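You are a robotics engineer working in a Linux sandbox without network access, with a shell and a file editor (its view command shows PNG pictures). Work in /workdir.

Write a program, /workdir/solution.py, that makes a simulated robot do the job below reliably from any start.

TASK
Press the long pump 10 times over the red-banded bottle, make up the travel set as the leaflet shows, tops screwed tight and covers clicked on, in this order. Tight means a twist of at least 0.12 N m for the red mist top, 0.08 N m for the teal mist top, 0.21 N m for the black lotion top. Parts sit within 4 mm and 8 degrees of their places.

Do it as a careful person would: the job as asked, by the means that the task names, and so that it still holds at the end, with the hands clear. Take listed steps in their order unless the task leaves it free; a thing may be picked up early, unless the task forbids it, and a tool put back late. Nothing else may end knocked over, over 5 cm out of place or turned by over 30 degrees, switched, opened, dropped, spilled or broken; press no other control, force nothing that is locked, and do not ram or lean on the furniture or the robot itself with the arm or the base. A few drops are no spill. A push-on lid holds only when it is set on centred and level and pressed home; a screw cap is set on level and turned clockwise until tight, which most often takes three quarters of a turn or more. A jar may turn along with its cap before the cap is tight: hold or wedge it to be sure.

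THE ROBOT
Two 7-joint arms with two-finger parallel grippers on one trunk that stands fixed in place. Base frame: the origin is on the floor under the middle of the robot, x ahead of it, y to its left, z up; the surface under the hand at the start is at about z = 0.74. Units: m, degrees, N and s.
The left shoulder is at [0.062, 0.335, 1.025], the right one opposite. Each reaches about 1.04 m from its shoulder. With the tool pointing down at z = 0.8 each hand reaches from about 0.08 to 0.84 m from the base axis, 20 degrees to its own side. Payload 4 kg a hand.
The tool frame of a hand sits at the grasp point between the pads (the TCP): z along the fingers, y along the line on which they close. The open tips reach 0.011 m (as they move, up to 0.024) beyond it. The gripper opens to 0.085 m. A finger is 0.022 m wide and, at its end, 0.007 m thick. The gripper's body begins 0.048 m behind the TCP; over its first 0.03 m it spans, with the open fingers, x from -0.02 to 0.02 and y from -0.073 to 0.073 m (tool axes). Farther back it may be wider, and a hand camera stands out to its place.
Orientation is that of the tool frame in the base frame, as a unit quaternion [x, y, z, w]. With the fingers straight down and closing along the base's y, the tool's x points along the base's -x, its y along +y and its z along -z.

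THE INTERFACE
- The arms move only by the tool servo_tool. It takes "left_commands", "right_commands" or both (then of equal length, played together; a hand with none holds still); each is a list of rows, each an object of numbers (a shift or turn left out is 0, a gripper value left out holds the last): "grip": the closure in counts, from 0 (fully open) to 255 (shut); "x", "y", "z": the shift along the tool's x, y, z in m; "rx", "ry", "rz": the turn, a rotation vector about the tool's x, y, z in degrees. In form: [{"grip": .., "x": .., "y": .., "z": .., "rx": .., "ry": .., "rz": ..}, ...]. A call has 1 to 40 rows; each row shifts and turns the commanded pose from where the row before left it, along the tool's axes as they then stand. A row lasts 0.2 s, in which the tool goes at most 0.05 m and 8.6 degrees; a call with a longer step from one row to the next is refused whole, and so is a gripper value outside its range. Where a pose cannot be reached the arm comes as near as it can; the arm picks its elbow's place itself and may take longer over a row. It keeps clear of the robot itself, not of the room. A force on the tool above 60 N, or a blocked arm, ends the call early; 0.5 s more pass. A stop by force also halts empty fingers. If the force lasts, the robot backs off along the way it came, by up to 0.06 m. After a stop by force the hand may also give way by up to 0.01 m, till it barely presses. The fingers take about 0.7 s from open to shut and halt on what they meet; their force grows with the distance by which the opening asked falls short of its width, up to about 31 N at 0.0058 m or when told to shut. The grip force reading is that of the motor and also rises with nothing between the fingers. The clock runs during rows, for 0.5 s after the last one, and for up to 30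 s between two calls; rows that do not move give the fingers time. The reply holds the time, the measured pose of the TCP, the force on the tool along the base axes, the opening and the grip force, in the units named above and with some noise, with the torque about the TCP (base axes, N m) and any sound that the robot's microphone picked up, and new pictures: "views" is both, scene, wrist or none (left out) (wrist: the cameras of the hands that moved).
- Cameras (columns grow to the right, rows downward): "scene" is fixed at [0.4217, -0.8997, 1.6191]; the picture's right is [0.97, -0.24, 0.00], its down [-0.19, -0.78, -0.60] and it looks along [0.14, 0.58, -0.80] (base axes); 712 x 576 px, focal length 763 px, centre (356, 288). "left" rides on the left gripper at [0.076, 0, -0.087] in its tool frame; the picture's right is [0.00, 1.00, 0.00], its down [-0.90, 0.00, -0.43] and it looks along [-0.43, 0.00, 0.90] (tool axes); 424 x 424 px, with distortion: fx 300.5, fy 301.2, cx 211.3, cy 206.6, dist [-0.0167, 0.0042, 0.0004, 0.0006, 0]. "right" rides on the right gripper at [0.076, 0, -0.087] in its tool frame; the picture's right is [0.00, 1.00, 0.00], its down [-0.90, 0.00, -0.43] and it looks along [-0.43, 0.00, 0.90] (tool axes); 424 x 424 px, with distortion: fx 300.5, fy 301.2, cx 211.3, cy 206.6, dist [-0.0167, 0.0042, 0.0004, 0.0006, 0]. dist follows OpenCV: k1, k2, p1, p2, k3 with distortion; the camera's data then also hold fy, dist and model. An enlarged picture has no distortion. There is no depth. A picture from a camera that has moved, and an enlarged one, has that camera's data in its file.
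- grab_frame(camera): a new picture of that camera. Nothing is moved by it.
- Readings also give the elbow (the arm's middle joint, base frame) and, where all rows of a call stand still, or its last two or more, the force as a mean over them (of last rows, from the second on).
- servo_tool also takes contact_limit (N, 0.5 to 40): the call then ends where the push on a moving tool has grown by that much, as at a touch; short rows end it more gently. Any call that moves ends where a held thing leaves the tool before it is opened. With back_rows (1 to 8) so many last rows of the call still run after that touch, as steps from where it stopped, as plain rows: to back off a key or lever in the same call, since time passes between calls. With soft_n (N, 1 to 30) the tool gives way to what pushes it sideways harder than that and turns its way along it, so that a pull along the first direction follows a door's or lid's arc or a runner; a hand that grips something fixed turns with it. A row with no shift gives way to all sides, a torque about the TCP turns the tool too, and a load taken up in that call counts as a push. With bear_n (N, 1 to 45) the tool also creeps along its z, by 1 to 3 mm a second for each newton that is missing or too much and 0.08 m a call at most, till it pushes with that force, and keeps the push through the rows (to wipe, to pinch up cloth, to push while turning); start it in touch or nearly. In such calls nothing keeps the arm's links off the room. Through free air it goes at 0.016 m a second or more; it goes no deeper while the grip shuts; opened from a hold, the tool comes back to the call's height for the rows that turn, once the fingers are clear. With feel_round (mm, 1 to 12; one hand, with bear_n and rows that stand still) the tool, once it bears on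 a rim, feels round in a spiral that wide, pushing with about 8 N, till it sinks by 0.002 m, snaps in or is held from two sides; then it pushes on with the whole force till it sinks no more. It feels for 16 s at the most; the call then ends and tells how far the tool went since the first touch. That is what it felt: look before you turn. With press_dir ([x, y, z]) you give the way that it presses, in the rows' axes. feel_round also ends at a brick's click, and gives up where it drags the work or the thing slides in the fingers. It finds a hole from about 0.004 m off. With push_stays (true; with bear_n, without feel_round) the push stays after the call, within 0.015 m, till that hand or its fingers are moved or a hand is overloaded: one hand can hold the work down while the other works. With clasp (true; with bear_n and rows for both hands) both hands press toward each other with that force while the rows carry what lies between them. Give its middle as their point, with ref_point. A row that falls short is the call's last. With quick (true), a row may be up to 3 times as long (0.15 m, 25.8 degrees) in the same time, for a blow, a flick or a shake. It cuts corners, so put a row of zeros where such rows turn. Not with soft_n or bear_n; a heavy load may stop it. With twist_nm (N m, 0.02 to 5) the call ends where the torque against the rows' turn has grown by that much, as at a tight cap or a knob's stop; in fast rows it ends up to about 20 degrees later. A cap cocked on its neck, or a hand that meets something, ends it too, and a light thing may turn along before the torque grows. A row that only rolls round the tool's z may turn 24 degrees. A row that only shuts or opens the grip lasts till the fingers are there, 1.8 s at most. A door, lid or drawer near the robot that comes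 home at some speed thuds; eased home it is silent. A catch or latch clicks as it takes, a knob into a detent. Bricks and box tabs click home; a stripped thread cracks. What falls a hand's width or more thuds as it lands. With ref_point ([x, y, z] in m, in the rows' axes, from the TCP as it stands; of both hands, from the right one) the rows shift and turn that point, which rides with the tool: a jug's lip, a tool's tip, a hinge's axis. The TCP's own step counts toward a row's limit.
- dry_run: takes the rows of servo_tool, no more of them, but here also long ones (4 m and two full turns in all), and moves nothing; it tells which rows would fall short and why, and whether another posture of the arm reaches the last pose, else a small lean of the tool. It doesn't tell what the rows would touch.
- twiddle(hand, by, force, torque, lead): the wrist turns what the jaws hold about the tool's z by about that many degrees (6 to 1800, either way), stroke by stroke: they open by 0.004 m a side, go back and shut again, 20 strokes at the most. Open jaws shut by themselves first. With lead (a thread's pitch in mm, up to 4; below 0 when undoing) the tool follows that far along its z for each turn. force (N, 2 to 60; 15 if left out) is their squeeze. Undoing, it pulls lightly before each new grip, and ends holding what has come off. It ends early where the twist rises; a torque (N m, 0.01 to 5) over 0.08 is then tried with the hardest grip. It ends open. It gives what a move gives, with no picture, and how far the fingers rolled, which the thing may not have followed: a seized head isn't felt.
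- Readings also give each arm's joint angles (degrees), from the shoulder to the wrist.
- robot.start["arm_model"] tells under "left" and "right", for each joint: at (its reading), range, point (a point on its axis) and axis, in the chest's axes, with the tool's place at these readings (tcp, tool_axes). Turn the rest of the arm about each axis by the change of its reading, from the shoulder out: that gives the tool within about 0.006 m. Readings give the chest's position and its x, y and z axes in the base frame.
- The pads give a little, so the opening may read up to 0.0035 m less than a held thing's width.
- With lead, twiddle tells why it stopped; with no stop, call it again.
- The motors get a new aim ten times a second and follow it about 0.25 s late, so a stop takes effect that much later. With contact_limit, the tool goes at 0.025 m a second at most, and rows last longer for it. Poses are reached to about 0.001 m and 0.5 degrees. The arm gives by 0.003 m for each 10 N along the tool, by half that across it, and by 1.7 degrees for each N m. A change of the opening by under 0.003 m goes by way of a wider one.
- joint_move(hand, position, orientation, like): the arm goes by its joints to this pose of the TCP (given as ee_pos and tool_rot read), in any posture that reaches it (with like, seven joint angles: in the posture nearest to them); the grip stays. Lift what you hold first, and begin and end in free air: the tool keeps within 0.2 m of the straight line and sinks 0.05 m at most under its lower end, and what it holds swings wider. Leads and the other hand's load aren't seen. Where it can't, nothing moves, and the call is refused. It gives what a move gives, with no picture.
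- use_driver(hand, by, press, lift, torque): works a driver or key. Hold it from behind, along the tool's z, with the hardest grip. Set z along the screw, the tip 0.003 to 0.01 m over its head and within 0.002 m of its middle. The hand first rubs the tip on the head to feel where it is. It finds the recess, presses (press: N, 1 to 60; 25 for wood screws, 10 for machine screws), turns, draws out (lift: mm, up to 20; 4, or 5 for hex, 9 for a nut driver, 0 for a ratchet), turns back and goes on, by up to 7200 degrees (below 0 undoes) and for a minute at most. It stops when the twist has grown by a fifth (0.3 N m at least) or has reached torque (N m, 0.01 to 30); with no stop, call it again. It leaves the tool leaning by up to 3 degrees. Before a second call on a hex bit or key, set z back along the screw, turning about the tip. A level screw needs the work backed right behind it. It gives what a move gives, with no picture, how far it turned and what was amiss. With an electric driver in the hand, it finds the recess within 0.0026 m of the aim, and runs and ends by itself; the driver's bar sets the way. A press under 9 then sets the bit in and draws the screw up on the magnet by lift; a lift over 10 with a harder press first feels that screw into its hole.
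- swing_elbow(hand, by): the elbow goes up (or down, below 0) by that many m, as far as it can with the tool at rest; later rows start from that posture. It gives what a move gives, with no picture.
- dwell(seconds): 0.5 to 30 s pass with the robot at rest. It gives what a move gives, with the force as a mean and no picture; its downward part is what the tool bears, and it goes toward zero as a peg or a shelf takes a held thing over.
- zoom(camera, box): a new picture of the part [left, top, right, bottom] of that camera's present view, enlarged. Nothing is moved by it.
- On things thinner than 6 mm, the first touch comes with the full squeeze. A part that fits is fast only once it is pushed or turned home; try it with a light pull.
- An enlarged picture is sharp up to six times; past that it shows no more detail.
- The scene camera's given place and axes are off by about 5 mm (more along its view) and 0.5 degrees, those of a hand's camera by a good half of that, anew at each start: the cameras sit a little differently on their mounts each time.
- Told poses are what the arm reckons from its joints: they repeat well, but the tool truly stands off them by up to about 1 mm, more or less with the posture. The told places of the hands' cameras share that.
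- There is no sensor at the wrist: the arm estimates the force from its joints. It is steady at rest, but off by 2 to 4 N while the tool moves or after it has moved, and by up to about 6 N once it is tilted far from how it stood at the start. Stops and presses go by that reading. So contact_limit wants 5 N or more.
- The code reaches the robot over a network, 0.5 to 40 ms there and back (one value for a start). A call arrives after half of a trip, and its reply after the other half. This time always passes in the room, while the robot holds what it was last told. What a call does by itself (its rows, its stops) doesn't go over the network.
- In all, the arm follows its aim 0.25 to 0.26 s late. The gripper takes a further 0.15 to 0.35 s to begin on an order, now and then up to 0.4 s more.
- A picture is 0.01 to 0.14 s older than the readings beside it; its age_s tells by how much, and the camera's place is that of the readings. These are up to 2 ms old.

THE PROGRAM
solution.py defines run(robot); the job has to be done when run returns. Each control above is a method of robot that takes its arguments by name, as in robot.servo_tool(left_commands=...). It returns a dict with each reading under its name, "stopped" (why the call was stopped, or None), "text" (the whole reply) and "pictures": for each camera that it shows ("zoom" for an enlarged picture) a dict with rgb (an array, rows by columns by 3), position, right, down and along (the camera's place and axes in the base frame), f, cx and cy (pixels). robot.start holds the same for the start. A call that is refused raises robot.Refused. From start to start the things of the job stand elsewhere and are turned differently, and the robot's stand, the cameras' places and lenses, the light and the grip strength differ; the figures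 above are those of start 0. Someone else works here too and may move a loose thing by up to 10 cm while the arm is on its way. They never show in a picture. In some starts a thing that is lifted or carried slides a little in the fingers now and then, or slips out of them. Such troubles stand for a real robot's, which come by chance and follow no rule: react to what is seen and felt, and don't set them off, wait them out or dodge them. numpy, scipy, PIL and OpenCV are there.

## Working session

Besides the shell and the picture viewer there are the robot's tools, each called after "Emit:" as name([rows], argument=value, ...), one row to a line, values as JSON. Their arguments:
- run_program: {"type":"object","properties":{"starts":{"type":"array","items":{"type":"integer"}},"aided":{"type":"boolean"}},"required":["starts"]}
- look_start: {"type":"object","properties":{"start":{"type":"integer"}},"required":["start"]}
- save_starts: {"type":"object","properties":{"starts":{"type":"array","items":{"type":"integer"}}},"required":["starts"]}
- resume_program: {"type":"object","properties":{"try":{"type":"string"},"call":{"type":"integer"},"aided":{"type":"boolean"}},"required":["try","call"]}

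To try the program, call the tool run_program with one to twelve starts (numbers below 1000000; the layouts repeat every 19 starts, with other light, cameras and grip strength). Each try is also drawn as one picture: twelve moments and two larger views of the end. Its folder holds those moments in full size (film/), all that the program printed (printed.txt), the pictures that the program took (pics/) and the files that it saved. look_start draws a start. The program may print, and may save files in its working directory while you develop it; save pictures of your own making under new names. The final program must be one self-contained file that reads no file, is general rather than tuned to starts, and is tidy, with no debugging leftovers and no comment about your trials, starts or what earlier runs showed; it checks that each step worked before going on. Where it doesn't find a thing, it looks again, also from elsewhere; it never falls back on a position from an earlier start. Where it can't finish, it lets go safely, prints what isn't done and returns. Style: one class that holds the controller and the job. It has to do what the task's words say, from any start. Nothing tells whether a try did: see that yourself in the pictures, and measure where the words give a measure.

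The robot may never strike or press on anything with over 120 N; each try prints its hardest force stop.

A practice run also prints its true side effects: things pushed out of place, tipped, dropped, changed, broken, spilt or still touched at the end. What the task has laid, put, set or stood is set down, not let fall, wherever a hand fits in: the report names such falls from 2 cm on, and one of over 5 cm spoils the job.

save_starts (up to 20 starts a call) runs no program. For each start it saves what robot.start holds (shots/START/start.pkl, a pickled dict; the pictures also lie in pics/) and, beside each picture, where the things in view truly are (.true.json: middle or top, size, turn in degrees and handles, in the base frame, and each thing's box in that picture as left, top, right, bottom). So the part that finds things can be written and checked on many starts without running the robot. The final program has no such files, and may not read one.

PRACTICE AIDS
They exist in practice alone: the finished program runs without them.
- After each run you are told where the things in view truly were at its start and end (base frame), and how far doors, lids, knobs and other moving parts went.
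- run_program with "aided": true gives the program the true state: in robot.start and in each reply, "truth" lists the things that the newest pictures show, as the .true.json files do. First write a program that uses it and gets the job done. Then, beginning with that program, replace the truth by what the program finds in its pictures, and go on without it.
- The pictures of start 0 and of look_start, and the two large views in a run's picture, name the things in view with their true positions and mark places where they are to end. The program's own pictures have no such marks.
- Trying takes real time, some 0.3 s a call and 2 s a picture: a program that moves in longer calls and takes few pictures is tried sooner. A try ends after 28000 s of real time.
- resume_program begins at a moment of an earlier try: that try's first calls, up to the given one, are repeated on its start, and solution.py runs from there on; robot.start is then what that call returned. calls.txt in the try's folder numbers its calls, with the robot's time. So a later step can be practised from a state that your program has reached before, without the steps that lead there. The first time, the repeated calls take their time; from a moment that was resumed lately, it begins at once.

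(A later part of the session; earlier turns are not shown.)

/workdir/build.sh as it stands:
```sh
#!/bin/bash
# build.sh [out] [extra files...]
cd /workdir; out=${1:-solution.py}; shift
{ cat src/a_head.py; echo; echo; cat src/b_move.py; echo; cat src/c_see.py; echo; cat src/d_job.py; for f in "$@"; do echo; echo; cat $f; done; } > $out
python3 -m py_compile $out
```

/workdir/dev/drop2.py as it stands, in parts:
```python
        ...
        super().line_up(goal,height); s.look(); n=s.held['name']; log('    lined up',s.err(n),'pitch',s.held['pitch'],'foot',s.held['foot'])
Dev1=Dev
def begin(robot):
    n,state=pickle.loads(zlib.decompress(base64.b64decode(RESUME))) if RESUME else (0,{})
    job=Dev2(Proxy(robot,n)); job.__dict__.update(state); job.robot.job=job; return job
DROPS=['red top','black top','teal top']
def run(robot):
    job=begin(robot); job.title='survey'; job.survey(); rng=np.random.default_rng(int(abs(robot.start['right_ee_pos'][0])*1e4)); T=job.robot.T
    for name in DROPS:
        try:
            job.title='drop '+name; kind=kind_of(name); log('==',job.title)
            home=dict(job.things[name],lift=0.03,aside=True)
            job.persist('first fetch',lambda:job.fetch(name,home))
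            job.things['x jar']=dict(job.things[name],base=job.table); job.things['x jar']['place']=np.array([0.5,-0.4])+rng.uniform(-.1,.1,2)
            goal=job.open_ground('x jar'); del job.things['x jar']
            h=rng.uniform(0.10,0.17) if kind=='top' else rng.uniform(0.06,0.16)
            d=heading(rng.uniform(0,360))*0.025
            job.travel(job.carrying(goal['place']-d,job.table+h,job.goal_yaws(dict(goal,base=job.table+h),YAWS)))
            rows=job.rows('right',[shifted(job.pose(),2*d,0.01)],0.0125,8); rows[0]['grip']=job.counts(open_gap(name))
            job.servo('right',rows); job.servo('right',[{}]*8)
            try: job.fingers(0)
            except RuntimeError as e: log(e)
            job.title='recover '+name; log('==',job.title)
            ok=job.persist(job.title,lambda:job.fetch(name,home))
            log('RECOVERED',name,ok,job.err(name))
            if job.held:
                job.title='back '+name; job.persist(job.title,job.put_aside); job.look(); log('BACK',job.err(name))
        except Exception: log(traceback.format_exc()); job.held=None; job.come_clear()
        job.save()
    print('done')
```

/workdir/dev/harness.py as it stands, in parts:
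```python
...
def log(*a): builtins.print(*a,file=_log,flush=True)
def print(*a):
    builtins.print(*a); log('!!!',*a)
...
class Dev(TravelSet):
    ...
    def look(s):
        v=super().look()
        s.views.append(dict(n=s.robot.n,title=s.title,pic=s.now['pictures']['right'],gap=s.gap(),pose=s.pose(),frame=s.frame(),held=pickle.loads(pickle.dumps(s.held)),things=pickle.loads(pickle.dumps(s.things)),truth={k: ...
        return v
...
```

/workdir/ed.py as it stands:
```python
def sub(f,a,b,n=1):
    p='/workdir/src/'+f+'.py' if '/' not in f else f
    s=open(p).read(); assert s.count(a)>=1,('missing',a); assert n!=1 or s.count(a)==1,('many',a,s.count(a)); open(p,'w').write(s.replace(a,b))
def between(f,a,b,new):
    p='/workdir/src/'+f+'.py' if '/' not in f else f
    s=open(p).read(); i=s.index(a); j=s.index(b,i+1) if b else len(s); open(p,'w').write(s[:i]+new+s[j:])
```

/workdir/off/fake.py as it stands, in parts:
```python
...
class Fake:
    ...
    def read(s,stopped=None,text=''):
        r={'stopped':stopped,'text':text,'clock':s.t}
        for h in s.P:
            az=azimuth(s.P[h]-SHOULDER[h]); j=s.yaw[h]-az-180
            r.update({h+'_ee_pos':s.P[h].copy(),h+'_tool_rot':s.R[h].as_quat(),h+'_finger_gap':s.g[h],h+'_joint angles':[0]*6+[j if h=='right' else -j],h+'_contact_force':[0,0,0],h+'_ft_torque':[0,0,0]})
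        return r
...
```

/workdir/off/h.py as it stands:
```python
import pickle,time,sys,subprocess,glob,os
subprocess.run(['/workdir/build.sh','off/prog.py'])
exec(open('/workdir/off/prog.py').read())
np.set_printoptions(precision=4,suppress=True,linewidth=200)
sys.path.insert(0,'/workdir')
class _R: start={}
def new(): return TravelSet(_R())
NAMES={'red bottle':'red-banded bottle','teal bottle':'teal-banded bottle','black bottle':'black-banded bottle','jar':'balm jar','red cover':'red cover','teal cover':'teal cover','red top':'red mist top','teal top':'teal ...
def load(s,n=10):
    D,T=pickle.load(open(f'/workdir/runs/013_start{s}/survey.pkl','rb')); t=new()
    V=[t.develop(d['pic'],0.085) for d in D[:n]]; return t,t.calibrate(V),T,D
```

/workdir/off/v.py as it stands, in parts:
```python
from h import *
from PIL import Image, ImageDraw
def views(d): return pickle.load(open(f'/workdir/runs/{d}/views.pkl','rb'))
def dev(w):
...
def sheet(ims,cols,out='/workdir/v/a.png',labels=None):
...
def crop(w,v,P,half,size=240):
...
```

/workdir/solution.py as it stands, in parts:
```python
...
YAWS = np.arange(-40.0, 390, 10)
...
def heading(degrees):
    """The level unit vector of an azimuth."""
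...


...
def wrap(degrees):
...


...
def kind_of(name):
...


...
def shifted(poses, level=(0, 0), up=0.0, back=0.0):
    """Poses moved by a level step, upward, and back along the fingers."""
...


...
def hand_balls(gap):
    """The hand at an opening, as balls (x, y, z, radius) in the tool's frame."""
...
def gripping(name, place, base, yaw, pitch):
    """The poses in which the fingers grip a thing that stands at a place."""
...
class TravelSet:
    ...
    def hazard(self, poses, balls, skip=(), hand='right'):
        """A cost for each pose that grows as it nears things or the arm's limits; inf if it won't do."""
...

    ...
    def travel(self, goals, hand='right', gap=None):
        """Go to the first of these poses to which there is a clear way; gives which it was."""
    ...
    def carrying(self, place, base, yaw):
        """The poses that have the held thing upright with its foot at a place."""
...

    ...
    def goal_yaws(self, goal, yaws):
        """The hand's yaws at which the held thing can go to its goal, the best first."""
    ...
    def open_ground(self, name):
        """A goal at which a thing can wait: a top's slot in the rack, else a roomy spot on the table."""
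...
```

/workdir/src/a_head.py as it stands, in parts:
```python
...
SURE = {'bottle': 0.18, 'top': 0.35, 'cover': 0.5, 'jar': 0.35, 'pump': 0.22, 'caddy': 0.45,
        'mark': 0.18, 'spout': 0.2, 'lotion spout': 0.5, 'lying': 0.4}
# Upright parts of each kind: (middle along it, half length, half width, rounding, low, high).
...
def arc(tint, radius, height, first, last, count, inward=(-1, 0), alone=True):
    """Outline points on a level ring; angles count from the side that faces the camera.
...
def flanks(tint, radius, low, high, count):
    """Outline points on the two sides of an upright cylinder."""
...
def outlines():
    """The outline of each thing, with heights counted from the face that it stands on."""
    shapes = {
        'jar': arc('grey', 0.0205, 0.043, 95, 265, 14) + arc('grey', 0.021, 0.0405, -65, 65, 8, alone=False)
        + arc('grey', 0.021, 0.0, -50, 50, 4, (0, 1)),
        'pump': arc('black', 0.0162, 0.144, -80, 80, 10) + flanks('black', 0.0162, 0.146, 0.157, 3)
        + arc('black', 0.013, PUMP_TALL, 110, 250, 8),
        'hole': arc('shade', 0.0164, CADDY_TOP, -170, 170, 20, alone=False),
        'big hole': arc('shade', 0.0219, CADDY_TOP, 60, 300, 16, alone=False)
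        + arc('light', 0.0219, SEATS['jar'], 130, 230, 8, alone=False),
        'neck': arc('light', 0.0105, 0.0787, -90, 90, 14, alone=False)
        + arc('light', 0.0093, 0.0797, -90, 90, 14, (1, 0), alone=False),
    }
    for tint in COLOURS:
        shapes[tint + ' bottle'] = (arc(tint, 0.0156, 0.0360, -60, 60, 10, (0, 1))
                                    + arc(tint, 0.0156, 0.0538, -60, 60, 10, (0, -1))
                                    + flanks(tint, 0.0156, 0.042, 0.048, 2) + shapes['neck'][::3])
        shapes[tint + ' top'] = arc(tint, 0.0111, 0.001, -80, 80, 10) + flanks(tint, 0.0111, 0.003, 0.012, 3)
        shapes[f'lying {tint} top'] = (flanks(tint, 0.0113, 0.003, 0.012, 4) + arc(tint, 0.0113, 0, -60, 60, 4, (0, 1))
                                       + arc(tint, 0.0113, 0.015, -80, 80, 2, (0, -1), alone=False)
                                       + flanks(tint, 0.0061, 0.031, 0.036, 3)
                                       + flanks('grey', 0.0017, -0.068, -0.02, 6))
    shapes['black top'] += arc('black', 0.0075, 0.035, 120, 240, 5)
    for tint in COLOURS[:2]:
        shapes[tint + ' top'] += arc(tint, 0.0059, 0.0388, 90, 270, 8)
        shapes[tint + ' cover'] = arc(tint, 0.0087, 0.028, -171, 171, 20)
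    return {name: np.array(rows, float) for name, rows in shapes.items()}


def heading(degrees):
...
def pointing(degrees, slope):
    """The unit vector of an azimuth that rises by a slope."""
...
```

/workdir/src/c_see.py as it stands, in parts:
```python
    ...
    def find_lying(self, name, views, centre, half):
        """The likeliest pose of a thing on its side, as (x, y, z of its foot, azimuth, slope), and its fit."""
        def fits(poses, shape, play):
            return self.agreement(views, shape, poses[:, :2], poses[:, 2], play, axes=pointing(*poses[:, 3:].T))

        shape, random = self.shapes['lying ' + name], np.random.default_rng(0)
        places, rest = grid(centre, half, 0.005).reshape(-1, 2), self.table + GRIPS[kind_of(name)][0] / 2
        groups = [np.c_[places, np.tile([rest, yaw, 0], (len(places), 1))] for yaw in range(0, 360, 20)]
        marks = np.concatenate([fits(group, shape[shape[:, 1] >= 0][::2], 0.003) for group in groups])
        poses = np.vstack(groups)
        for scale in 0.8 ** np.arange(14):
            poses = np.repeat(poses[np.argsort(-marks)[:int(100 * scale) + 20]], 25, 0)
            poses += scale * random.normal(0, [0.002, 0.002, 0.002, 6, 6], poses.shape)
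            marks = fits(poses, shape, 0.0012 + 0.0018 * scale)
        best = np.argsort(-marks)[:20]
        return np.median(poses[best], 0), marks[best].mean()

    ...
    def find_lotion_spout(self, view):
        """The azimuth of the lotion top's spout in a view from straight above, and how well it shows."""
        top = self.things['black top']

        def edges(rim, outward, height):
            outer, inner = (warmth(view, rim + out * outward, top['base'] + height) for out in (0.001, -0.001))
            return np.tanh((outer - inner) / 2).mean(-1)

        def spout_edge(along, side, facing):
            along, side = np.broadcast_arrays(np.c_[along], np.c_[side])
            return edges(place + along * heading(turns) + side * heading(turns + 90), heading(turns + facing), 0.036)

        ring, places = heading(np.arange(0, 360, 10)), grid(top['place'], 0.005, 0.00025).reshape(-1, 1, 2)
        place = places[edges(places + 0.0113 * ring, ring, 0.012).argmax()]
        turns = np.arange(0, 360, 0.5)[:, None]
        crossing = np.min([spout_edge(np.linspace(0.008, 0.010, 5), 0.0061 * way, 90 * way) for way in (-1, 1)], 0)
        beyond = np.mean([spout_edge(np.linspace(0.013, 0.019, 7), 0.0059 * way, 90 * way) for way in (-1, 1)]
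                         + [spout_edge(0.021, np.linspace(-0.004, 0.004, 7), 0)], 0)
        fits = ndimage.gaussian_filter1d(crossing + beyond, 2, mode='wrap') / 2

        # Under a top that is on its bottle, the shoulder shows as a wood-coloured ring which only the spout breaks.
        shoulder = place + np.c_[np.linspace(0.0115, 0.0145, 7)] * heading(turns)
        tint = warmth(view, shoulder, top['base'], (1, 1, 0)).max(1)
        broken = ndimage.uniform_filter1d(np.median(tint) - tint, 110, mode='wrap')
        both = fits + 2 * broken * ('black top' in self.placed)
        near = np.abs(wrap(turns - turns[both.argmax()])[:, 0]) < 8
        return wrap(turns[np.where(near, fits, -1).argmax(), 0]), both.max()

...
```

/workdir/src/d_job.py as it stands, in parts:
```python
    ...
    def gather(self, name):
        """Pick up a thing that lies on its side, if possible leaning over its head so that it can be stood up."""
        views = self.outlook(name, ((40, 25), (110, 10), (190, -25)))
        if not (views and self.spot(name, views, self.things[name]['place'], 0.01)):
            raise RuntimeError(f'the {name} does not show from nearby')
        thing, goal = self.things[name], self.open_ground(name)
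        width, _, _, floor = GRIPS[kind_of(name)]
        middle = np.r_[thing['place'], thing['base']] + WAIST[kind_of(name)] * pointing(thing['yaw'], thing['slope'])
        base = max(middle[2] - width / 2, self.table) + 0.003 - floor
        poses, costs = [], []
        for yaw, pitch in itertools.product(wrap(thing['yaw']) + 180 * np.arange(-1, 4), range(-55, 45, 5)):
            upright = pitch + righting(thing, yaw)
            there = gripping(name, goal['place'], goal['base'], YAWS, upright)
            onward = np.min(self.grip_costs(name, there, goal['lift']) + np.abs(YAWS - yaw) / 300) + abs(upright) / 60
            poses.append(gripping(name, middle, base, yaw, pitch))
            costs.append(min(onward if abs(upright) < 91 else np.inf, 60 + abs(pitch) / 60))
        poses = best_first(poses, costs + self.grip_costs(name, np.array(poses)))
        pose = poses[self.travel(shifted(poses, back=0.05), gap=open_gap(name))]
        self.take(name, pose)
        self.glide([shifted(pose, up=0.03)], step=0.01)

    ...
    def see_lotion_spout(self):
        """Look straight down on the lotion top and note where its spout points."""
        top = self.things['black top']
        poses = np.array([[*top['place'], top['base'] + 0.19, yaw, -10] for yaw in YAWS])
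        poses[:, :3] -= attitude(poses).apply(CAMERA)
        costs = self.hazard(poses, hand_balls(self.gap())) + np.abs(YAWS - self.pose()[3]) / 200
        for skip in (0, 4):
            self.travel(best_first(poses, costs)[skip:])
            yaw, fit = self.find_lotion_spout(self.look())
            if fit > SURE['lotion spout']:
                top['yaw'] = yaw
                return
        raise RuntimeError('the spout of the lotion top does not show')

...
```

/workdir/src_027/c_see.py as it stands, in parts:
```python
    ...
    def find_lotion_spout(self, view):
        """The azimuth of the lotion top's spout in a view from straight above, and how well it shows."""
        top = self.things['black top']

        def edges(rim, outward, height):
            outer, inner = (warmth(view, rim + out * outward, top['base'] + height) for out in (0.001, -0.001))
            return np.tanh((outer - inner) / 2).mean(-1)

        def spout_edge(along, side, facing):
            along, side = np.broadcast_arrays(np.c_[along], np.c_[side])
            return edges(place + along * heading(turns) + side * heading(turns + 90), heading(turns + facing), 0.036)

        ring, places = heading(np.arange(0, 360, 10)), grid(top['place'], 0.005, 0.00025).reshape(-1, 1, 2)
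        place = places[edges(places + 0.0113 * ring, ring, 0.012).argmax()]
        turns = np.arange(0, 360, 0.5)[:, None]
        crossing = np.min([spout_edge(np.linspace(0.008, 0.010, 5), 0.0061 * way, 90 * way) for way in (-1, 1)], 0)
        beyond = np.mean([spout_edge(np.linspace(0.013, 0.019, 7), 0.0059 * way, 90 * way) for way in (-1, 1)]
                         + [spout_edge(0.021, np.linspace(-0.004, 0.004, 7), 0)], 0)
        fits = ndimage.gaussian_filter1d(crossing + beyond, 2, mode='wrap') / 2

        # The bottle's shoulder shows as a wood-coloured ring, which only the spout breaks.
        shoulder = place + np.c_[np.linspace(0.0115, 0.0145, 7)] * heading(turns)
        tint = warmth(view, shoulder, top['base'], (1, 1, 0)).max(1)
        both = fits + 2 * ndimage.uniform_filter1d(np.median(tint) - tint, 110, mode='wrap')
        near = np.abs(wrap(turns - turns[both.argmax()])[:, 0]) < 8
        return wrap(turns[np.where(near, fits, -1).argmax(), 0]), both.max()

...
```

View /workdir/v/a.png

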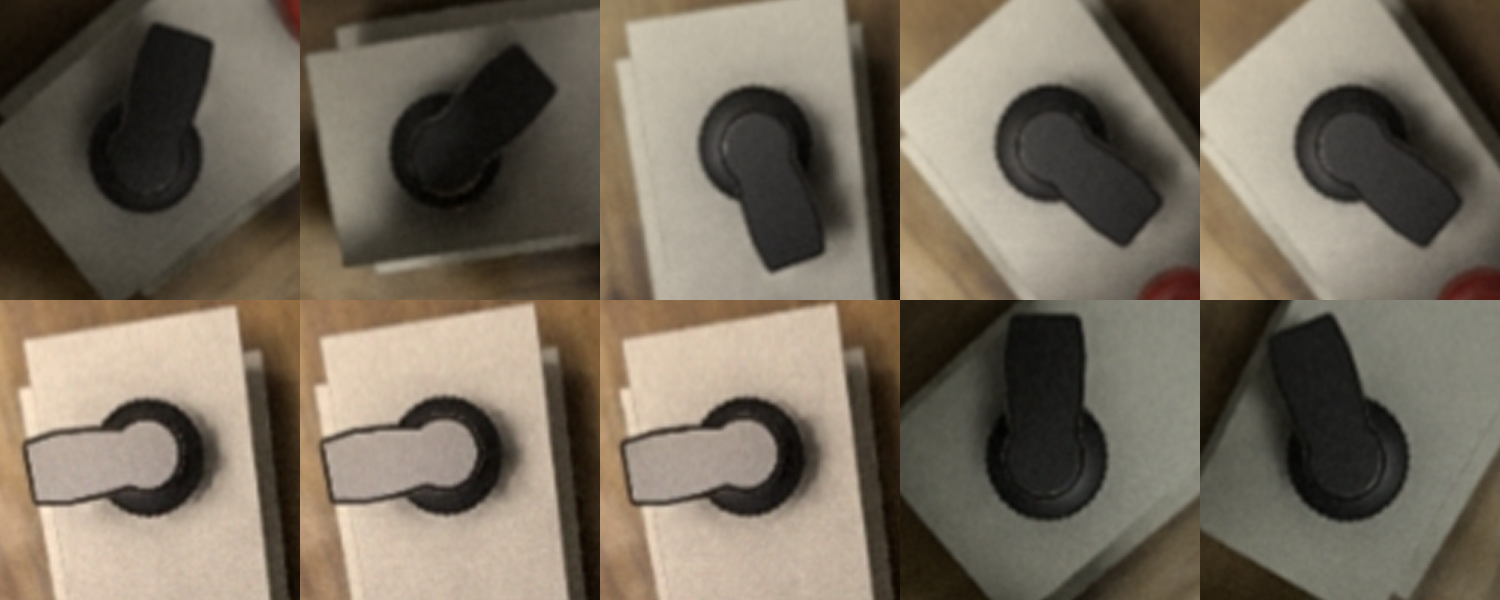

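```bash
cd /workdir && export PYTHONPATH=$PYTHONPATH:off OMP_NUM_THREADS=1 && python3 - <<'E'
from ed import *
sub('c_see',"""        broken = ndimage.uniform_filter1d(np.median(tint) - tint, 110, mode='wrap')
        both = fits + 2 * broken * ('black top' in self.placed)
""","""        both = fits + 2 * ndimage.uniform_filter1d(np.median(tint) - tint, 110, mode='wrap')
""")
sub('c_see',"# Under a top that is on its bottle, the shoulder shows as a wood-coloured ring which only the spout breaks.","# The bottle's shoulder shows as a wood-coloured ring, which only the spout breaks.")
sub('a_head',"'lotion spout': 0.5,","'lotion spout': 0.5, 'racked spout': 0.25,")
sub('d_job',"if fit > SURE['lotion spout']:","if fit > SURE['lotion spout' if 'black top' in self.placed else 'racked spout']:")
sub('a_head',"""        shapes[tint + ' cover'] = arc(tint, 0.0087, 0.028, -171, 171, 20)
""","""        shapes[tint + ' cover'] = arc(tint, 0.0087, 0.028, -171, 171, 20)
        shapes[f'lying {tint} cover'] = (flanks(tint, 0.009, 0.003, 0.025, 5) + arc(tint, 0.009, 0, -80, 80, 4, (0, 1))
                                         + arc(tint, 0.009, 0.028, -80, 80, 4, (0, -1)))
""")
E
cat > off/q.py <<'E'
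from v import *
ims=[];L=[]
for d in (1,3,6,10,14):
  V=views('028_start%d'%d); F=[w for w in V if w['title']=='final']
  TT={}
  for w in F: TT.update(w['truth'])
  t=dev(F[0])[0]; vs=[dev(w)[1] for w in F]
  for n in ('red cover','teal cover'):
    T=TT.get(n)
    if not T or T['centre'][2]<0.7: continue
    p,f=t.find_lying(n,vs,T['centre'][:2],0.06); c=p[:3]+0.014*pointing(p[3],p[4])
    print(d,n,'fit %.2f'%f,p,'err',((c-T['centre'])*1000).round(1),T['centre'],T['yaw'],T.get('tilt',0))
    for w in V:
        if w['title']=='near '+n:
            v=dev(w)[1]; P=np.array(w['truth'][n]['centre']); ims.append(crop(w,v,P,0.03*300/np.linalg.norm(P-v['place']),280)[0]); L.append('%d %s tilt %s'%(d,n,T.get('tilt')))
sheet(ims,5,labels=L)
E
python3 off/q.py
```

```text
1 red cover fit 0.41 [  0.4477  -0.242    0.7491 278.1626  45.3925] err [-0.9  1.3  5. ] [0.45, -0.253, 0.754] -27.0 0
1 teal cover fit 0.42 [  0.3547  -0.2981   0.7531 335.7331  41.6783] err [1.3 0.6 8.4] [0.363, -0.303, 0.754] -6.0 0
3 red cover fit 0.39 [ 0.3539 -0.5911  0.7506 46.7171  4.0978] err [3.5 3.1 2.6] [0.36, -0.584, 0.749] -42.0 90
3 teal cover fit 0.50 [  0.4294  -0.4743   0.7494 209.4456  -3.9378] err [ 1.3  0.8 -0.5] [0.416, -0.482, 0.749] 118.0 90
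6 red cover fit 0.45 [  0.5871  -0.1677   0.7501 262.22   -10.6745] err [-0.8 -2.3 -1.5] [0.586, -0.179, 0.749] -8.0 90
6 teal cover fit 0.33 [  0.582   -0.5287   0.7579 105.2896  33.5601] err [-3.1  3.5 11.6] [0.582, -0.521, 0.754] -39.0 0
10 red cover fit 0.38 [  0.3502  -0.2851   0.7565 330.4494  40.8185] err [ 2.5 -1.3 11.6] [0.357, -0.289, 0.754] 6.0 0
10 teal cover fit 0.45 [  0.5055  -0.1579   0.7501 251.8236  -8.2663] err [-0.8 -0.1 -1. ] [0.502, -0.171, 0.749] 161.0 90
14 red cover fit 0.47 [  0.4852  -0.1778   0.7516 271.7804  42.5231] err [-1.4  2.9  7.1] [0.487, -0.191, 0.754] -17.0 0
14 teal cover fit 0.40 [  0.4031  -0.2839   0.7516 284.9685  45.8026] err [-2.4  1.6  7.7] [0.408, -0.295, 0.754] -27.0 0
```

View /workdir/v/a.png

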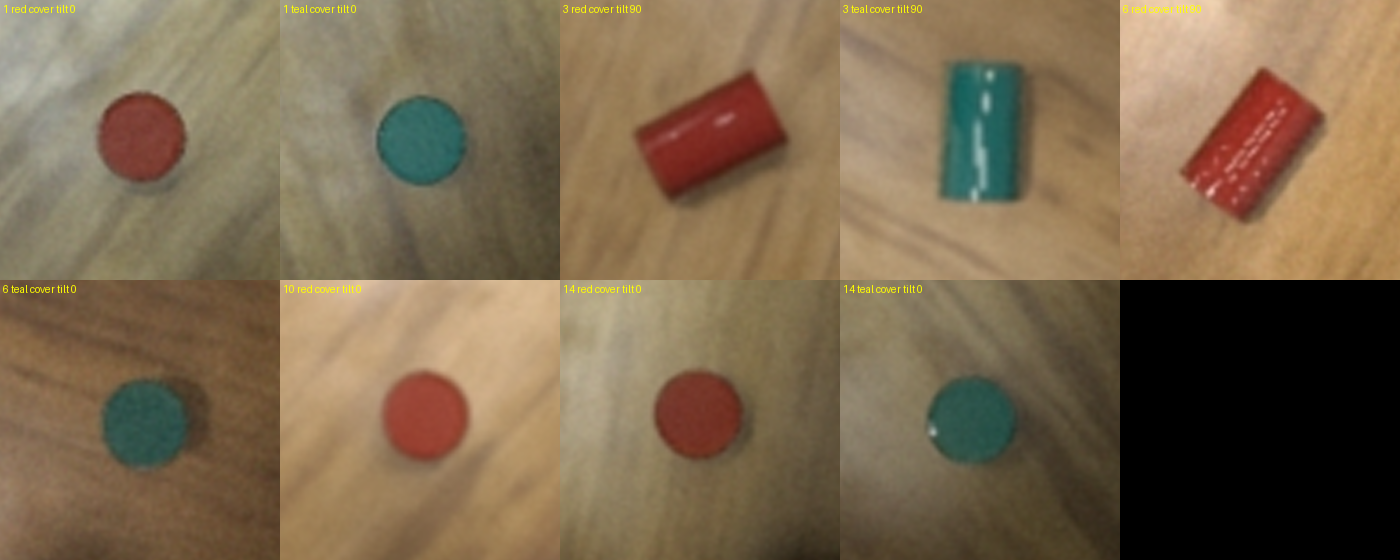

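```bash
cd /workdir && export PYTHONPATH=$PYTHONPATH:off OMP_NUM_THREADS=1 && python3 - <<'E'
from ed import *
sub('c_see',"""            poses += scale * random.normal(0, [0.002, 0.002, 0.002, 6, 6], poses.shape)
""","""            poses += scale * random.normal(0, [0.002, 0.002, 0.002 * leans, 6, 6 * leans], poses.shape)
""")
sub('c_see',"""        shape, random = self.shapes['lying ' + name], np.random.default_rng(0)
""","""        shape, leans, random = self.shapes['lying ' + name], kind_of(name) == 'top', np.random.default_rng(0)
""")
sub('d_job',"""        thing, goal = self.things[name], self.open_ground(name)
        width, _""","""        if kind_of(name) == 'cover':
            self.tell_ends(name)
        thing, goal = self.things[name], self.open_ground(name)
        width, _""")
s=open('dev/drop2.py').read()
s=s.replace("Dev1=Dev\n",'''    def tell_ends(s,name):
        t=s.things[name]; mid=t['place']+0.014*heading(t['yaw']); title=s.title
        for turn in (0,180):
            for pitch in (0,20):
                s.title='end %s %d %d'%(name,turn,pitch)
                poses=np.array([shifted(gripping(name,mid,s.table,(t['yaw']+turn)%360,pitch),back=b) for b in (0.02,0.04,0.06)])
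                try: s.travel(poses,gap=0.085); s.look()
                except RuntimeError as e: log('no view',e)
        s.title=title
        if abs(wrap(s.robot.T[name]['yaw']+90-t['yaw']))>90: t['place']=t['place']+0.028*heading(t['yaw']); t['yaw']+=180
''')
s=s.replace("DROPS=['red top','black top','teal top']","DROPS=['red cover','black top','teal cover','red top']")
s=s.replace("""            job.travel(job.carrying(goal['place']-d,job.table+h,job.goal_yaws(dict(goal,base=job.table+h),YAWS)))
""","""            if kind=='cover':
                job.held['pitch']+=0; P=np.array([[*(goal['place']-d),job.table+0.06,y,job.held['pitch']+s*55] for y in rng.permutation(YAWS) for s in (-1,)])
                job.travel(P[np.isfinite(job.hazard(P,hand_balls(0.04)))])
            else: job.travel(job.carrying(goal['place']-d,job.table+h,job.goal_yaws(dict(goal,base=job.table+h),YAWS)))
""")
s=s.replace("job.held['pitch']+=0; ","").replace("job.held['pitch']+s*55","min(job.held['pitch'],10)-60")
open('dev/drop2.py','w').write(s)
E
./build.sh solution.py dev/harness.py dev/drop2.py && python3 off/dbg.py 0 2>&1 | tail -3
```

```text
The travel set is made up.
   rb y270 p50>300 | spot [ 0.47 -0.3 ] 30 way -60 | cc y67 p-0>210 | rb y300 p50>290 | tb y30 p0>30 | bb y210 p0>210 | rt y240 p-10 | tt y230 p-10 | bt y175 p-10 | rc y210 p-0>210 | tc y200 p0>200 | jj y250 p10>210
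   sim 567 s, 344 calls, 48 pics, cpu 10
```

Emit:
run_program(starts=[1,6,14,16,9,12], aided=true)

```text
start 1: the program ran to its end; ended at 1180 s after 800 calls; force stops 0; side effects: none; picture: runs/030_start1/film.png
truly, at the start (base frame, m): long pump middle [0.685, -0.608, 0.94], slid to -0.0 (shut 0.0, open 0.02); red-banded bottle middle [0.459, -0.363, 0.785], turned -103.0 degrees; bamboo caddy middle [0.65, -0.434, 0.755], turned 153.0 degrees; teal-banded bottle middle [0.409, -0.696, 0.785], turned 130.0 degrees; black-banded bottle middle [0.512, -0.671, 0.785], turned -158.0 degrees; balm jar middle [0.719, -0.11, 0.762], turned -166.0 degrees; red mist top middle [0.662, -0.257, 0.794], turned 174.0 degrees; red cover middle [0.543, -0.244, 0.754], turned -6.0 degrees; teal mist top middle [0.657, -0.304, 0.794], turned 174.0 degrees; teal cover middle [0.569, -0.181, 0.754], turned -6.0 degrees; black lotion top middle [0.667, -0.209, 0.793], turned 174.0 degrees; teal mist button middle [0.657, -0.304, 0.851], slid to -0.0 (shut 0.0, open 0.005); blue arcade button middle [0.52, -0.075, 0.754], turned 0.0 degrees; red arcade button middle [0.52, -0.015, 0.754], turned 0.0 degrees; red mist button middle [0.662, -0.257, 0.851], slid to -0.0 (shut 0.0, open 0.005); long-spouted pump top middle [0.692, -0.62, 0.829], turned -149.0 degrees
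truly, at the end (base frame, m): long pump middle [0.685, -0.608, 0.94], slid to -0.0 (shut 0.0, open 0.02); red-banded bottle middle [0.459, -0.363, 0.785], turned -103.0 degrees; bamboo caddy middle [0.65, -0.434, 0.755], turned 153.0 degrees; teal-banded bottle middle [0.409, -0.696, 0.785], turned 130.0 degrees; black-banded bottle middle [0.512, -0.671, 0.785], turned -158.0 degrees; balm jar middle [0.719, -0.11, 0.762], turned -166.0 degrees; red mist top middle [0.663, -0.257, 0.794], turned 171.0 degrees; red cover middle [0.383, -0.41, 0.754], turned 78.0 degrees; teal mist top middle [0.657, -0.304, 0.794], turned 174.0 degrees; teal cover middle [0.458, -0.439, 0.754], turned -161.0 degrees; black lotion top middle [0.665, -0.21, 0.793], turned 69.0 degrees; red mist button middle [0.663, -0.257, 0.851], slid to -0.0 (shut 0.0, open 0.005); teal mist button middle [0.657, -0.304, 0.851], slid to -0.0 (shut 0.0, open 0.005); black lotion pump middle [0.667, -0.205, 0.851], slid to -0.0 (shut 0.0, open 0.006); drying stand middle [0.662, -0.257, 0.78], turned -96.0 degrees; travel set leaflet middle [0.885, -0.331, 0.873], turned -91.0 degrees
truly, parts that move: long pump slides from 0 (shut) to 20 (open) mm: -0 at the start, -0 to -0 on the way, -0 at the end; teal mist button slides from 0 (shut) to 5 (open) mm: -0 at the start, -0 to -0 on the way, -0 at the end; red mist button slides from 0 (shut) to 5 (open) mm: -0 at the start, -0 to -0 on the way, -0 at the end; black lotion pump slides from 0 (shut) to 6 (open) mm: -0 at the start, -0 to -0 on the way, -0 at the end
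recover red cover: the red cover does not show from nearby
recover red cover: the red cover does not show from nearby
recover red cover: the red cover does not show from nearby
recover red cover: the red cover does not show from nearby
recover red cover: the red cover does not show from nearby
recover red cover: the red cover does not show from nearby
first fetch: the black top has been moved
first fetch: the black top has been moved
recover teal cover: the teal cover is not to be found
recover teal cover: the teal cover is not to be found
recover teal cover: the teal cover is not to be found
recover teal cover: the teal cover is not to be found
recover teal cover: the teal cover is not to be found
recover teal cover: the teal cover is not to be found
done

start 6: the program ran to its end; ended at 1098 s after 721 calls; force stops 0; side effects: none; picture: runs/030_start6/film.png
truly, at the start (base frame, m): long pump middle [0.741, -0.533, 0.94], slid to -0.0 (shut 0.0, open 0.02); red-banded bottle middle [0.486, -0.503, 0.785], turned -96.0 degrees; bamboo caddy middle [0.487, -0.347, 0.755], turned 120.0 degrees; teal-banded bottle middle [0.672, -0.459, 0.785], turned 108.0 degrees; black-banded bottle middle [0.758, -0.406, 0.785], turned -21.0 degrees; balm jar middle [0.734, -0.693, 0.762], turned 160.0 degrees; red mist top middle [0.729, -0.251, 0.794], turned 168.0 degrees; red cover middle [0.612, -0.227, 0.754], turned -12.0 degrees; teal mist top middle [0.72, -0.298, 0.794], turned 168.0 degrees; teal cover middle [0.644, -0.168, 0.754], turned -12.0 degrees; black lotion top middle [0.739, -0.204, 0.793], turned 168.0 degrees; red arcade button middle [0.57, -0.015, 0.754], turned 0.0 degrees; blue arcade button middle [0.57, -0.075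, 0.754], turned 0.0 degrees; red arcade button middle [0.63, -0.015, 0.754], turned 0.0 degrees; yellow arcade button middle [0.63, -0.075, 0.754], turned 0.0 degrees
truly, at the end (base frame, m): 
truly, parts that move: long pump slides from 0 (shut) to 20 (open) mm: -0 at the start, -0 to -0 on the way, -0 at the end; teal mist button slides from 0 (shut) to 5 (open) mm: -0 at the start, -0 to -0 on the way, -0 at the end; red mist button slides from 0 (shut) to 5 (open) mm: -0 at the start, -0 to -0 on the way, -0 at the end; black lotion pump slides from 0 (shut) to 6 (open) mm: -0 at the start, -0 to -0 on the way, -0 at the end
recover red cover: the red cover does not show from nearby
recover red cover: the red cover does not show from nearby
recover red cover: the red cover does not show from nearby
recover red cover: the red cover is not to be found
recover red cover: the red cover does not show from nearby
recover red cover: the red cover does not show from nearby
recover black top: the black top is not to be found
recover black top: the black top is not to be found
recover black top: the black top is not to be found
recover black top: the black top does not show from nearby
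recover black top: the black top is not to be found
recover black top: the black top is not to be found
recover teal cover: the right hand has no clear way
recover teal cover: the right hand has no clear way
recover teal cover: the right hand has no clear way
recover teal cover: the right hand has no clear way
recover teal cover: the right hand has no clear way
recover teal cover: the right hand has no clear way
first fetch: the right hand has no clear way
first fetch: the right hand has no clear way
first fetch: the right hand has no clear way
first fetch: the right hand has no clear way
first fetch: the right hand has no clear way
first fetch: the right hand has no clear way
done

start 14: the program ran to its end; ended at 1124 s after 764 calls; force stops 0; side effects: none; picture: runs/030_start14/film.png
truly, at the start (base frame, m): long pump middle [0.687, -0.676, 0.94], slid to -0.0 (shut 0.0, open 0.02); red-banded bottle middle [0.491, -0.744, 0.785], turned 4.0 degrees; bamboo caddy middle [0.561, -0.411, 0.755], turned 99.0 degrees; teal-banded bottle middle [0.443, -0.477, 0.785], turned -77.0 degrees; black-banded bottle middle [0.611, -0.577, 0.785], turned -85.0 degrees; balm jar middle [0.424, -0.403, 0.762], turned 169.0 degrees; red mist top middle [0.665, -0.271, 0.794], turned 180.0 degrees; red cover middle [0.545, -0.27, 0.754], turned 0.0 degrees; teal mist top middle [0.665, -0.319, 0.794], turned 180.0 degrees; teal cover middle [0.566, -0.205, 0.754], turned 0.0 degrees; black lotion top middle [0.666, -0.223, 0.793], turned 180.0 degrees; red arcade button middle [0.52, -0.065, 0.754], turned 0.0 degrees; blue arcade button middle [0.52, -0.125, 0.754], turned 0.0 degrees; red arcade button middle [0.58, -0.065, 0.754], turned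 0.0 degrees; black lotion pump middle [0.66, -0.223, 0.851], slid to -0.0 (shut 0.0, open 0.006); teal mist button middle [0.665, -0.319, 0.851], slid to -0.0 (shut 0.0, open 0.005)
truly, at the end (base frame, m): 
truly, parts that move: long pump slides from 0 (shut) to 20 (open) mm: -0 at the start, -0 to -0 on the way, -0 at the end; black lotion pump slides from 0 (shut) to 6 (open) mm: -0 at the start, -0 to -0 on the way, -0 at the end; teal mist button slides from 0 (shut) to 5 (open) mm: -0 at the start, -0 to -0 on the way, -0 at the end; red mist button slides from 0 (shut) to 5 (open) mm: -0 at the start, -0 to -0 on the way, -0 at the end
recover red cover: the red cover does not show from nearby
recover red cover: the red cover does not show from nearby
recover red cover: the red cover does not show from nearby
recover red cover: the red cover does not show from nearby
recover red cover: the red cover does not show from nearby
recover red cover: the red cover does not show from nearby
first fetch: the black top has been moved
first fetch: the black top has been moved
first fetch: the black top has been moved
first fetch: the black top has been moved
first fetch: the black top has been moved
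first fetch: the black top has been moved
recover teal cover: the teal cover is not to be found
recover teal cover: the teal cover is not to be found
recover teal cover: the teal cover is not to be found
recover teal cover: the teal cover is not to be found
recover teal cover: the teal cover is not to be found
recover teal cover: the teal cover is not to be found
done

start 16: the program ran to its end; ended at 86 s after 40 calls; force stops 0; side effects: none; picture: runs/030_start16/film.png
truly, at the start (base frame, m): long pump middle [0.668, -0.506, 0.94], slid to -0.0 (shut 0.0, open 0.02); red-banded bottle middle [0.529, -0.569, 0.785], turned -90.0 degrees; bamboo caddy middle [0.48, -0.321, 0.755], turned -135.0 degrees; teal-banded bottle middle [0.643, -0.303, 0.785], turned -16.0 degrees; black-banded bottle middle [0.719, -0.399, 0.785], turned -169.0 degrees; balm jar middle [0.705, -0.309, 0.762], turned 162.0 degrees; red mist top middle [0.67, -0.165, 0.794], turned 180.0 degrees; red cover middle [0.55, -0.165, 0.754], turned 0.0 degrees; teal mist top middle [0.67, -0.213, 0.794], turned 180.0 degrees; teal cover middle [0.57, -0.1, 0.754], turned 0.0 degrees; black lotion top middle [0.67, -0.117, 0.793], turned 180.0 degrees
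truly, at the end (base frame, m): long pump middle [0.668, -0.506, 0.94], slid to -0.0 (shut 0.0, open 0.02); red-banded bottle middle [0.529, -0.569, 0.785], turned -90.0 degrees; bamboo caddy middle [0.48, -0.321, 0.755], turned -135.0 degrees; teal-banded bottle middle [0.643, -0.303, 0.785], turned -16.0 degrees; black-banded bottle middle [0.719, -0.399, 0.785], turned -169.0 degrees; balm jar middle [0.705, -0.309, 0.762], turned 162.0 degrees; red mist top middle [0.67, -0.165, 0.794], turned 180.0 degrees; red cover middle [0.452, -0.477, 0.749], turned -82.0 degrees; teal mist top middle [0.67, -0.213, 0.794], turned 180.0 degrees; teal cover middle [0.57, -0.1, 0.754], turned 0.0 degrees; black lotion top middle [0.67, -0.117, 0.793], turned 180.0 degrees; round sanitiser bottle middle [0.674, -0.519, 0.819], turned -154.0 degrees; long-spouted pump top middle [0.674, -0.519, 0.829], turned -154.0 degrees; teal mist button middle [0.67, -0.213, 0.851], slid to -0.0 (shut 0.0, open 0.005); drying stand middle [0.67, -0.165, 0.78], turned -90.0 degrees; red mist button middle [0.67, -0.165, 0.851], slid to -0.0 (shut 0.0, open 0.005)
truly, parts that move: long pump slides from 0 (shut) to 20 (open) mm: -0 at the start, -0 to -0 on the way, -0 at the end; teal mist button slides from 0 (shut) to 5 (open) mm: -0 at the start, -0 to -0 on the way, -0 at the end; red mist button slides from 0 (shut) to 5 (open) mm: -0 at the start, -0 to -0 on the way, -0 at the end; black lotion pump slides from 0 (shut) to 6 (open) mm: -0 at the start, -0 to -0 on the way, -0 at the end
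recover red cover: the right hand has no clear way
recover red cover: the right hand has no clear way
recover red cover: the right hand has no clear way
recover red cover: the right hand has no clear way
recover red cover: the right hand has no clear way
recover red cover: the right hand has no clear way
first fetch: the right hand has no clear way
first fetch: the right hand has no clear way
first fetch: the right hand has no clear way
first fetch: the right hand has no clear way
first fetch: the right hand has no clear way
first fetch: the right hand has no clear way
first fetch: the right hand has no clear way
first fetch: the right hand has no clear way
first fetch: the right hand has no clear way
first fetch: the right hand has no clear way
first fetch: the right hand has no clear way
first fetch: the right hand has no clear way
first fetch: the right hand has no clear way
first fetch: the right hand has no clear way
first fetch: the right hand has no clear way
first fetch: the right hand has no clear way
first fetch: the right hand has no clear way
first fetch: the right hand has no clear way
done

start 9: the program ran to its end; ended at 463 s after 614 calls; force stops 0; side effects: none; picture: runs/030_start9/film.png
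truly, at the start (base frame, m): long pump middle [0.682, -0.54, 0.94], slid to -0.0 (shut 0.0, open 0.02); red-banded bottle middle [0.669, -0.656, 0.785], turned 36.0 degrees; bamboo caddy middle [0.695, -0.35, 0.755], turned -3.0 degrees; teal-banded bottle middle [0.565, -0.487, 0.785], turned -168.0 degrees; black-banded bottle middle [0.524, -0.407, 0.785], turned 89.0 degrees; balm jar middle [0.478, -0.558, 0.762], turned 89.0 degrees; red mist top middle [0.677, -0.188, 0.794], turned -169.0 degrees; red cover middle [0.559, -0.212, 0.754], turned 11.0 degrees; teal mist top middle [0.686, -0.235, 0.794], turned -169.0 degrees; teal cover middle [0.566, -0.144, 0.754], turned 11.0 degrees; black lotion top middle [0.667, -0.141, 0.793], turned -169.0 degrees; black lotion pump middle [0.662, -0.142, 0.851], slid to -0.0 (shut 0.0, open 0.006); long-spouted pump top middle [0.691, -0.551, 0.829], turned -143.0 degrees; red mist button middle [0.677, -0.188, 0.851], slid to -0.0 (shut 0.0, open 0.005); blue arcade button middle [0.57, -0.025, 0.754], turned 0.0 degrees; teal mist button middle [0.686, -0.235, 0.851], slid to -0.0 (shut 0.0, open 0.005)
truly, at the end (base frame, m): long pump middle [0.682, -0.54, 0.94], slid to -0.0 (shut 0.0, open 0.02); red-banded bottle middle [0.669, -0.656, 0.785], turned 36.0 degrees; bamboo caddy middle [0.695, -0.35, 0.755], turned -3.0 degrees; teal-banded bottle middle [0.565, -0.487, 0.785], turned -168.0 degrees; black-banded bottle middle [0.524, -0.407, 0.785], turned 89.0 degrees; balm jar middle [0.478, -0.558, 0.762], turned 89.0 degrees; red mist top middle [0.677, -0.188, 0.794], turned -169.0 degrees; red cover middle [0.454, -0.275, 0.749], turned 62.0 degrees; teal mist top middle [0.686, -0.235, 0.794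], turned -169.0 degrees; teal cover middle [0.437, -0.335, 0.749], turned 44.0 degrees; black lotion top middle [0.669, -0.142, 0.793], turned -54.0 degrees; long-spouted pump top middle [0.691, -0.551, 0.829], turned -143.0 degrees; teal mist button middle [0.686, -0.235, 0.851], slid to -0.0 (shut 0.0, open 0.005); round sanitiser bottle middle [0.691, -0.551, 0.819], turned -143.0 degrees; red mist button middle [0.677, -0.188, 0.851], slid to -0.0 (shut 0.0, open 0.005); black lotion pump middle [0.672, -0.147, 0.851], slid to -0.0 (shut 0.0, open 0.006)
truly, parts that move: long pump slides from 0 (shut) to 20 (open) mm: -0 at the start, -0 to -0 on the way, -0 at the end; black lotion pump slides from 0 (shut) to 6 (open) mm: -0 at the start, -0 to -0 on the way, -0 at the end; red mist button slides from 0 (shut) to 5 (open) mm: -0 at the start, -0 to -0 on the way, -0 at the end; teal mist button slides from 0 (shut) to 5 (open) mm: -0 at the start, -0 to -0 on the way, -0 at the end
recover red cover: the right hand has no clear way
recover red cover: the right hand has no clear way
recover red cover: the right hand has no clear way
recover red cover: the right hand has no clear way
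recover red cover: the right hand has no clear way
recover red cover: the right hand has no clear way
recover black top: the right hand has no clear way
recover black top: the right hand has no clear way
recover black top: the right hand has no clear way
recover black top: the right hand has no clear way
recover black top: the right hand has no clear way
recover black top: the right hand has no clear way
recover teal cover: the right hand has no clear way
recover teal cover: the right hand has no clear way
recover teal cover: the right hand has no clear way
recover teal cover: the right hand has no clear way
recover teal cover: the right hand has no clear way
recover teal cover: the right hand has no clear way
first fetch: the right hand has no clear way
first fetch: the right hand has no clear way
first fetch: the right hand has no clear way
first fetch: the right hand has no clear way
first fetch: the right hand has no clear way
first fetch: the right hand has no clear way
done

start 12: the program ran to its end; ended at 83 s after 39 calls; force stops 0; side effects: none; picture: runs/030_start12/film.png
truly, at the start (base frame, m): long pump middle [0.689, -0.576, 0.94], slid to -0.0 (shut 0.0, open 0.02); red-banded bottle middle [0.442, -0.252, 0.785], turned 25.0 degrees; bamboo caddy middle [0.514, -0.576, 0.755], turned -177.0 degrees; teal-banded bottle middle [0.645, -0.479, 0.785], turned -132.0 degrees; black-banded bottle middle [0.389, -0.424, 0.785], turned 120.0 degrees; balm jar middle [0.505, -0.35, 0.762], turned 136.0 degrees; red mist top middle [0.63, -0.237, 0.794], turned 175.0 degrees; red cover middle [0.51, -0.226, 0.754], turned -5.0 degrees; teal mist top middle [0.625, -0.284, 0.794], turned 175.0 degrees; teal cover middle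 [0.536, -0.163, 0.754], turned -5.0 degrees; black lotion top middle [0.634, -0.189, 0.793], turned 175.0 degrees; teal mist button middle [0.625, -0.284, 0.851], slid to -0.0 (shut 0.0, open 0.005); long-spouted pump top middle [0.693, -0.589, 0.829], turned -163.0 degrees; red mist button middle [0.63, -0.237, 0.851], slid to -0.0 (shut 0.0, open 0.005); black lotion pump middle [0.629, -0.188, 0.851], slid to -0.0 (shut 0.0, open 0.006); red arcade button middle [0.52, -0.015, 0.754], turned 0.0 degrees
truly, at the end (base frame, m): long pump middle [0.689, -0.576, 0.94], slid to -0.0 (shut 0.0, open 0.02); red-banded bottle middle [0.442, -0.252, 0.785], turned 25.0 degrees; bamboo caddy middle [0.514, -0.576, 0.755], turned -177.0 degrees; teal-banded bottle middle [0.645, -0.479, 0.785], turned -132.0 degrees; black-banded bottle middle [0.389, -0.424, 0.785], turned 120.0 degrees; balm jar middle [0.505, -0.35, 0.762], turned 136.0 degrees; red mist top middle [0.63, -0.237, 0.794], turned 175.0 degrees; red cover middle [0.51, -0.485, 0.749], turned -66.0 degrees; teal mist top middle [0.625, -0.284, 0.794], turned 175.0 degrees; teal cover middle [0.536, -0.163, 0.754], turned -5.0 degrees; black lotion top middle [0.634, -0.189, 0.793], turned 175.0 degrees; teal mist button middle [0.625, -0.284, 0.851], slid to -0.0 (shut 0.0, open 0.005); drying stand middle [0.63, -0.237, 0.78], turned -95.0 degrees; red mist button middle [0.63, -0.237, 0.851], slid to -0.0 (shut 0.0, open 0.005); round sanitiser bottle middle [0.693, -0.589, 0.819], turned -163.0 degrees; long-spouted pump top middle [0.693, -0.589, 0.829], turned -163.0 degrees
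truly, parts that move: long pump slides from 0 (shut) to 20 (open) mm: -0 at the start, -0 to -0 on the way, -0 at the end; teal mist button slides from 0 (shut) to 5 (open) mm: -0 at the start, -0 to -0 on the way, -0 at the end; red mist button slides from 0 (shut) to 5 (open) mm: -0 at the start, -0 to -0 on the way, -0 at the end; black lotion pump slides from 0 (shut) to 6 (open) mm: -0 at the start, -0 to -0 on the way, -0 at the end
recover red cover: the right hand has no clear way
recover red cover: the right hand has no clear way
recover red cover: the right hand has no clear way
recover red cover: the right hand has no clear way
recover red cover: the right hand has no clear way
recover red cover: the right hand has no clear way
first fetch: the right hand has no clear way
first fetch: the right hand has no clear way
first fetch: the right hand has no clear way
first fetch: the right hand has no clear way
first fetch: the right hand has no clear way
first fetch: the right hand has no clear way
first fetch: the right hand has no clear way
first fetch: the right hand has no clear way
first fetch: the right hand has no clear way
first fetch: the right hand has no clear way
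first fetch: the right hand has no clear way
first fetch: the right hand has no clear way
first fetch: the right hand has no clear way
first fetch: the right hand has no clear way
first fetch: the right hand has no clear way
first fetch: the right hand has no clear way
first fetch: the right hand has no clear way
first fetch: the right hand has no clear way
done
```

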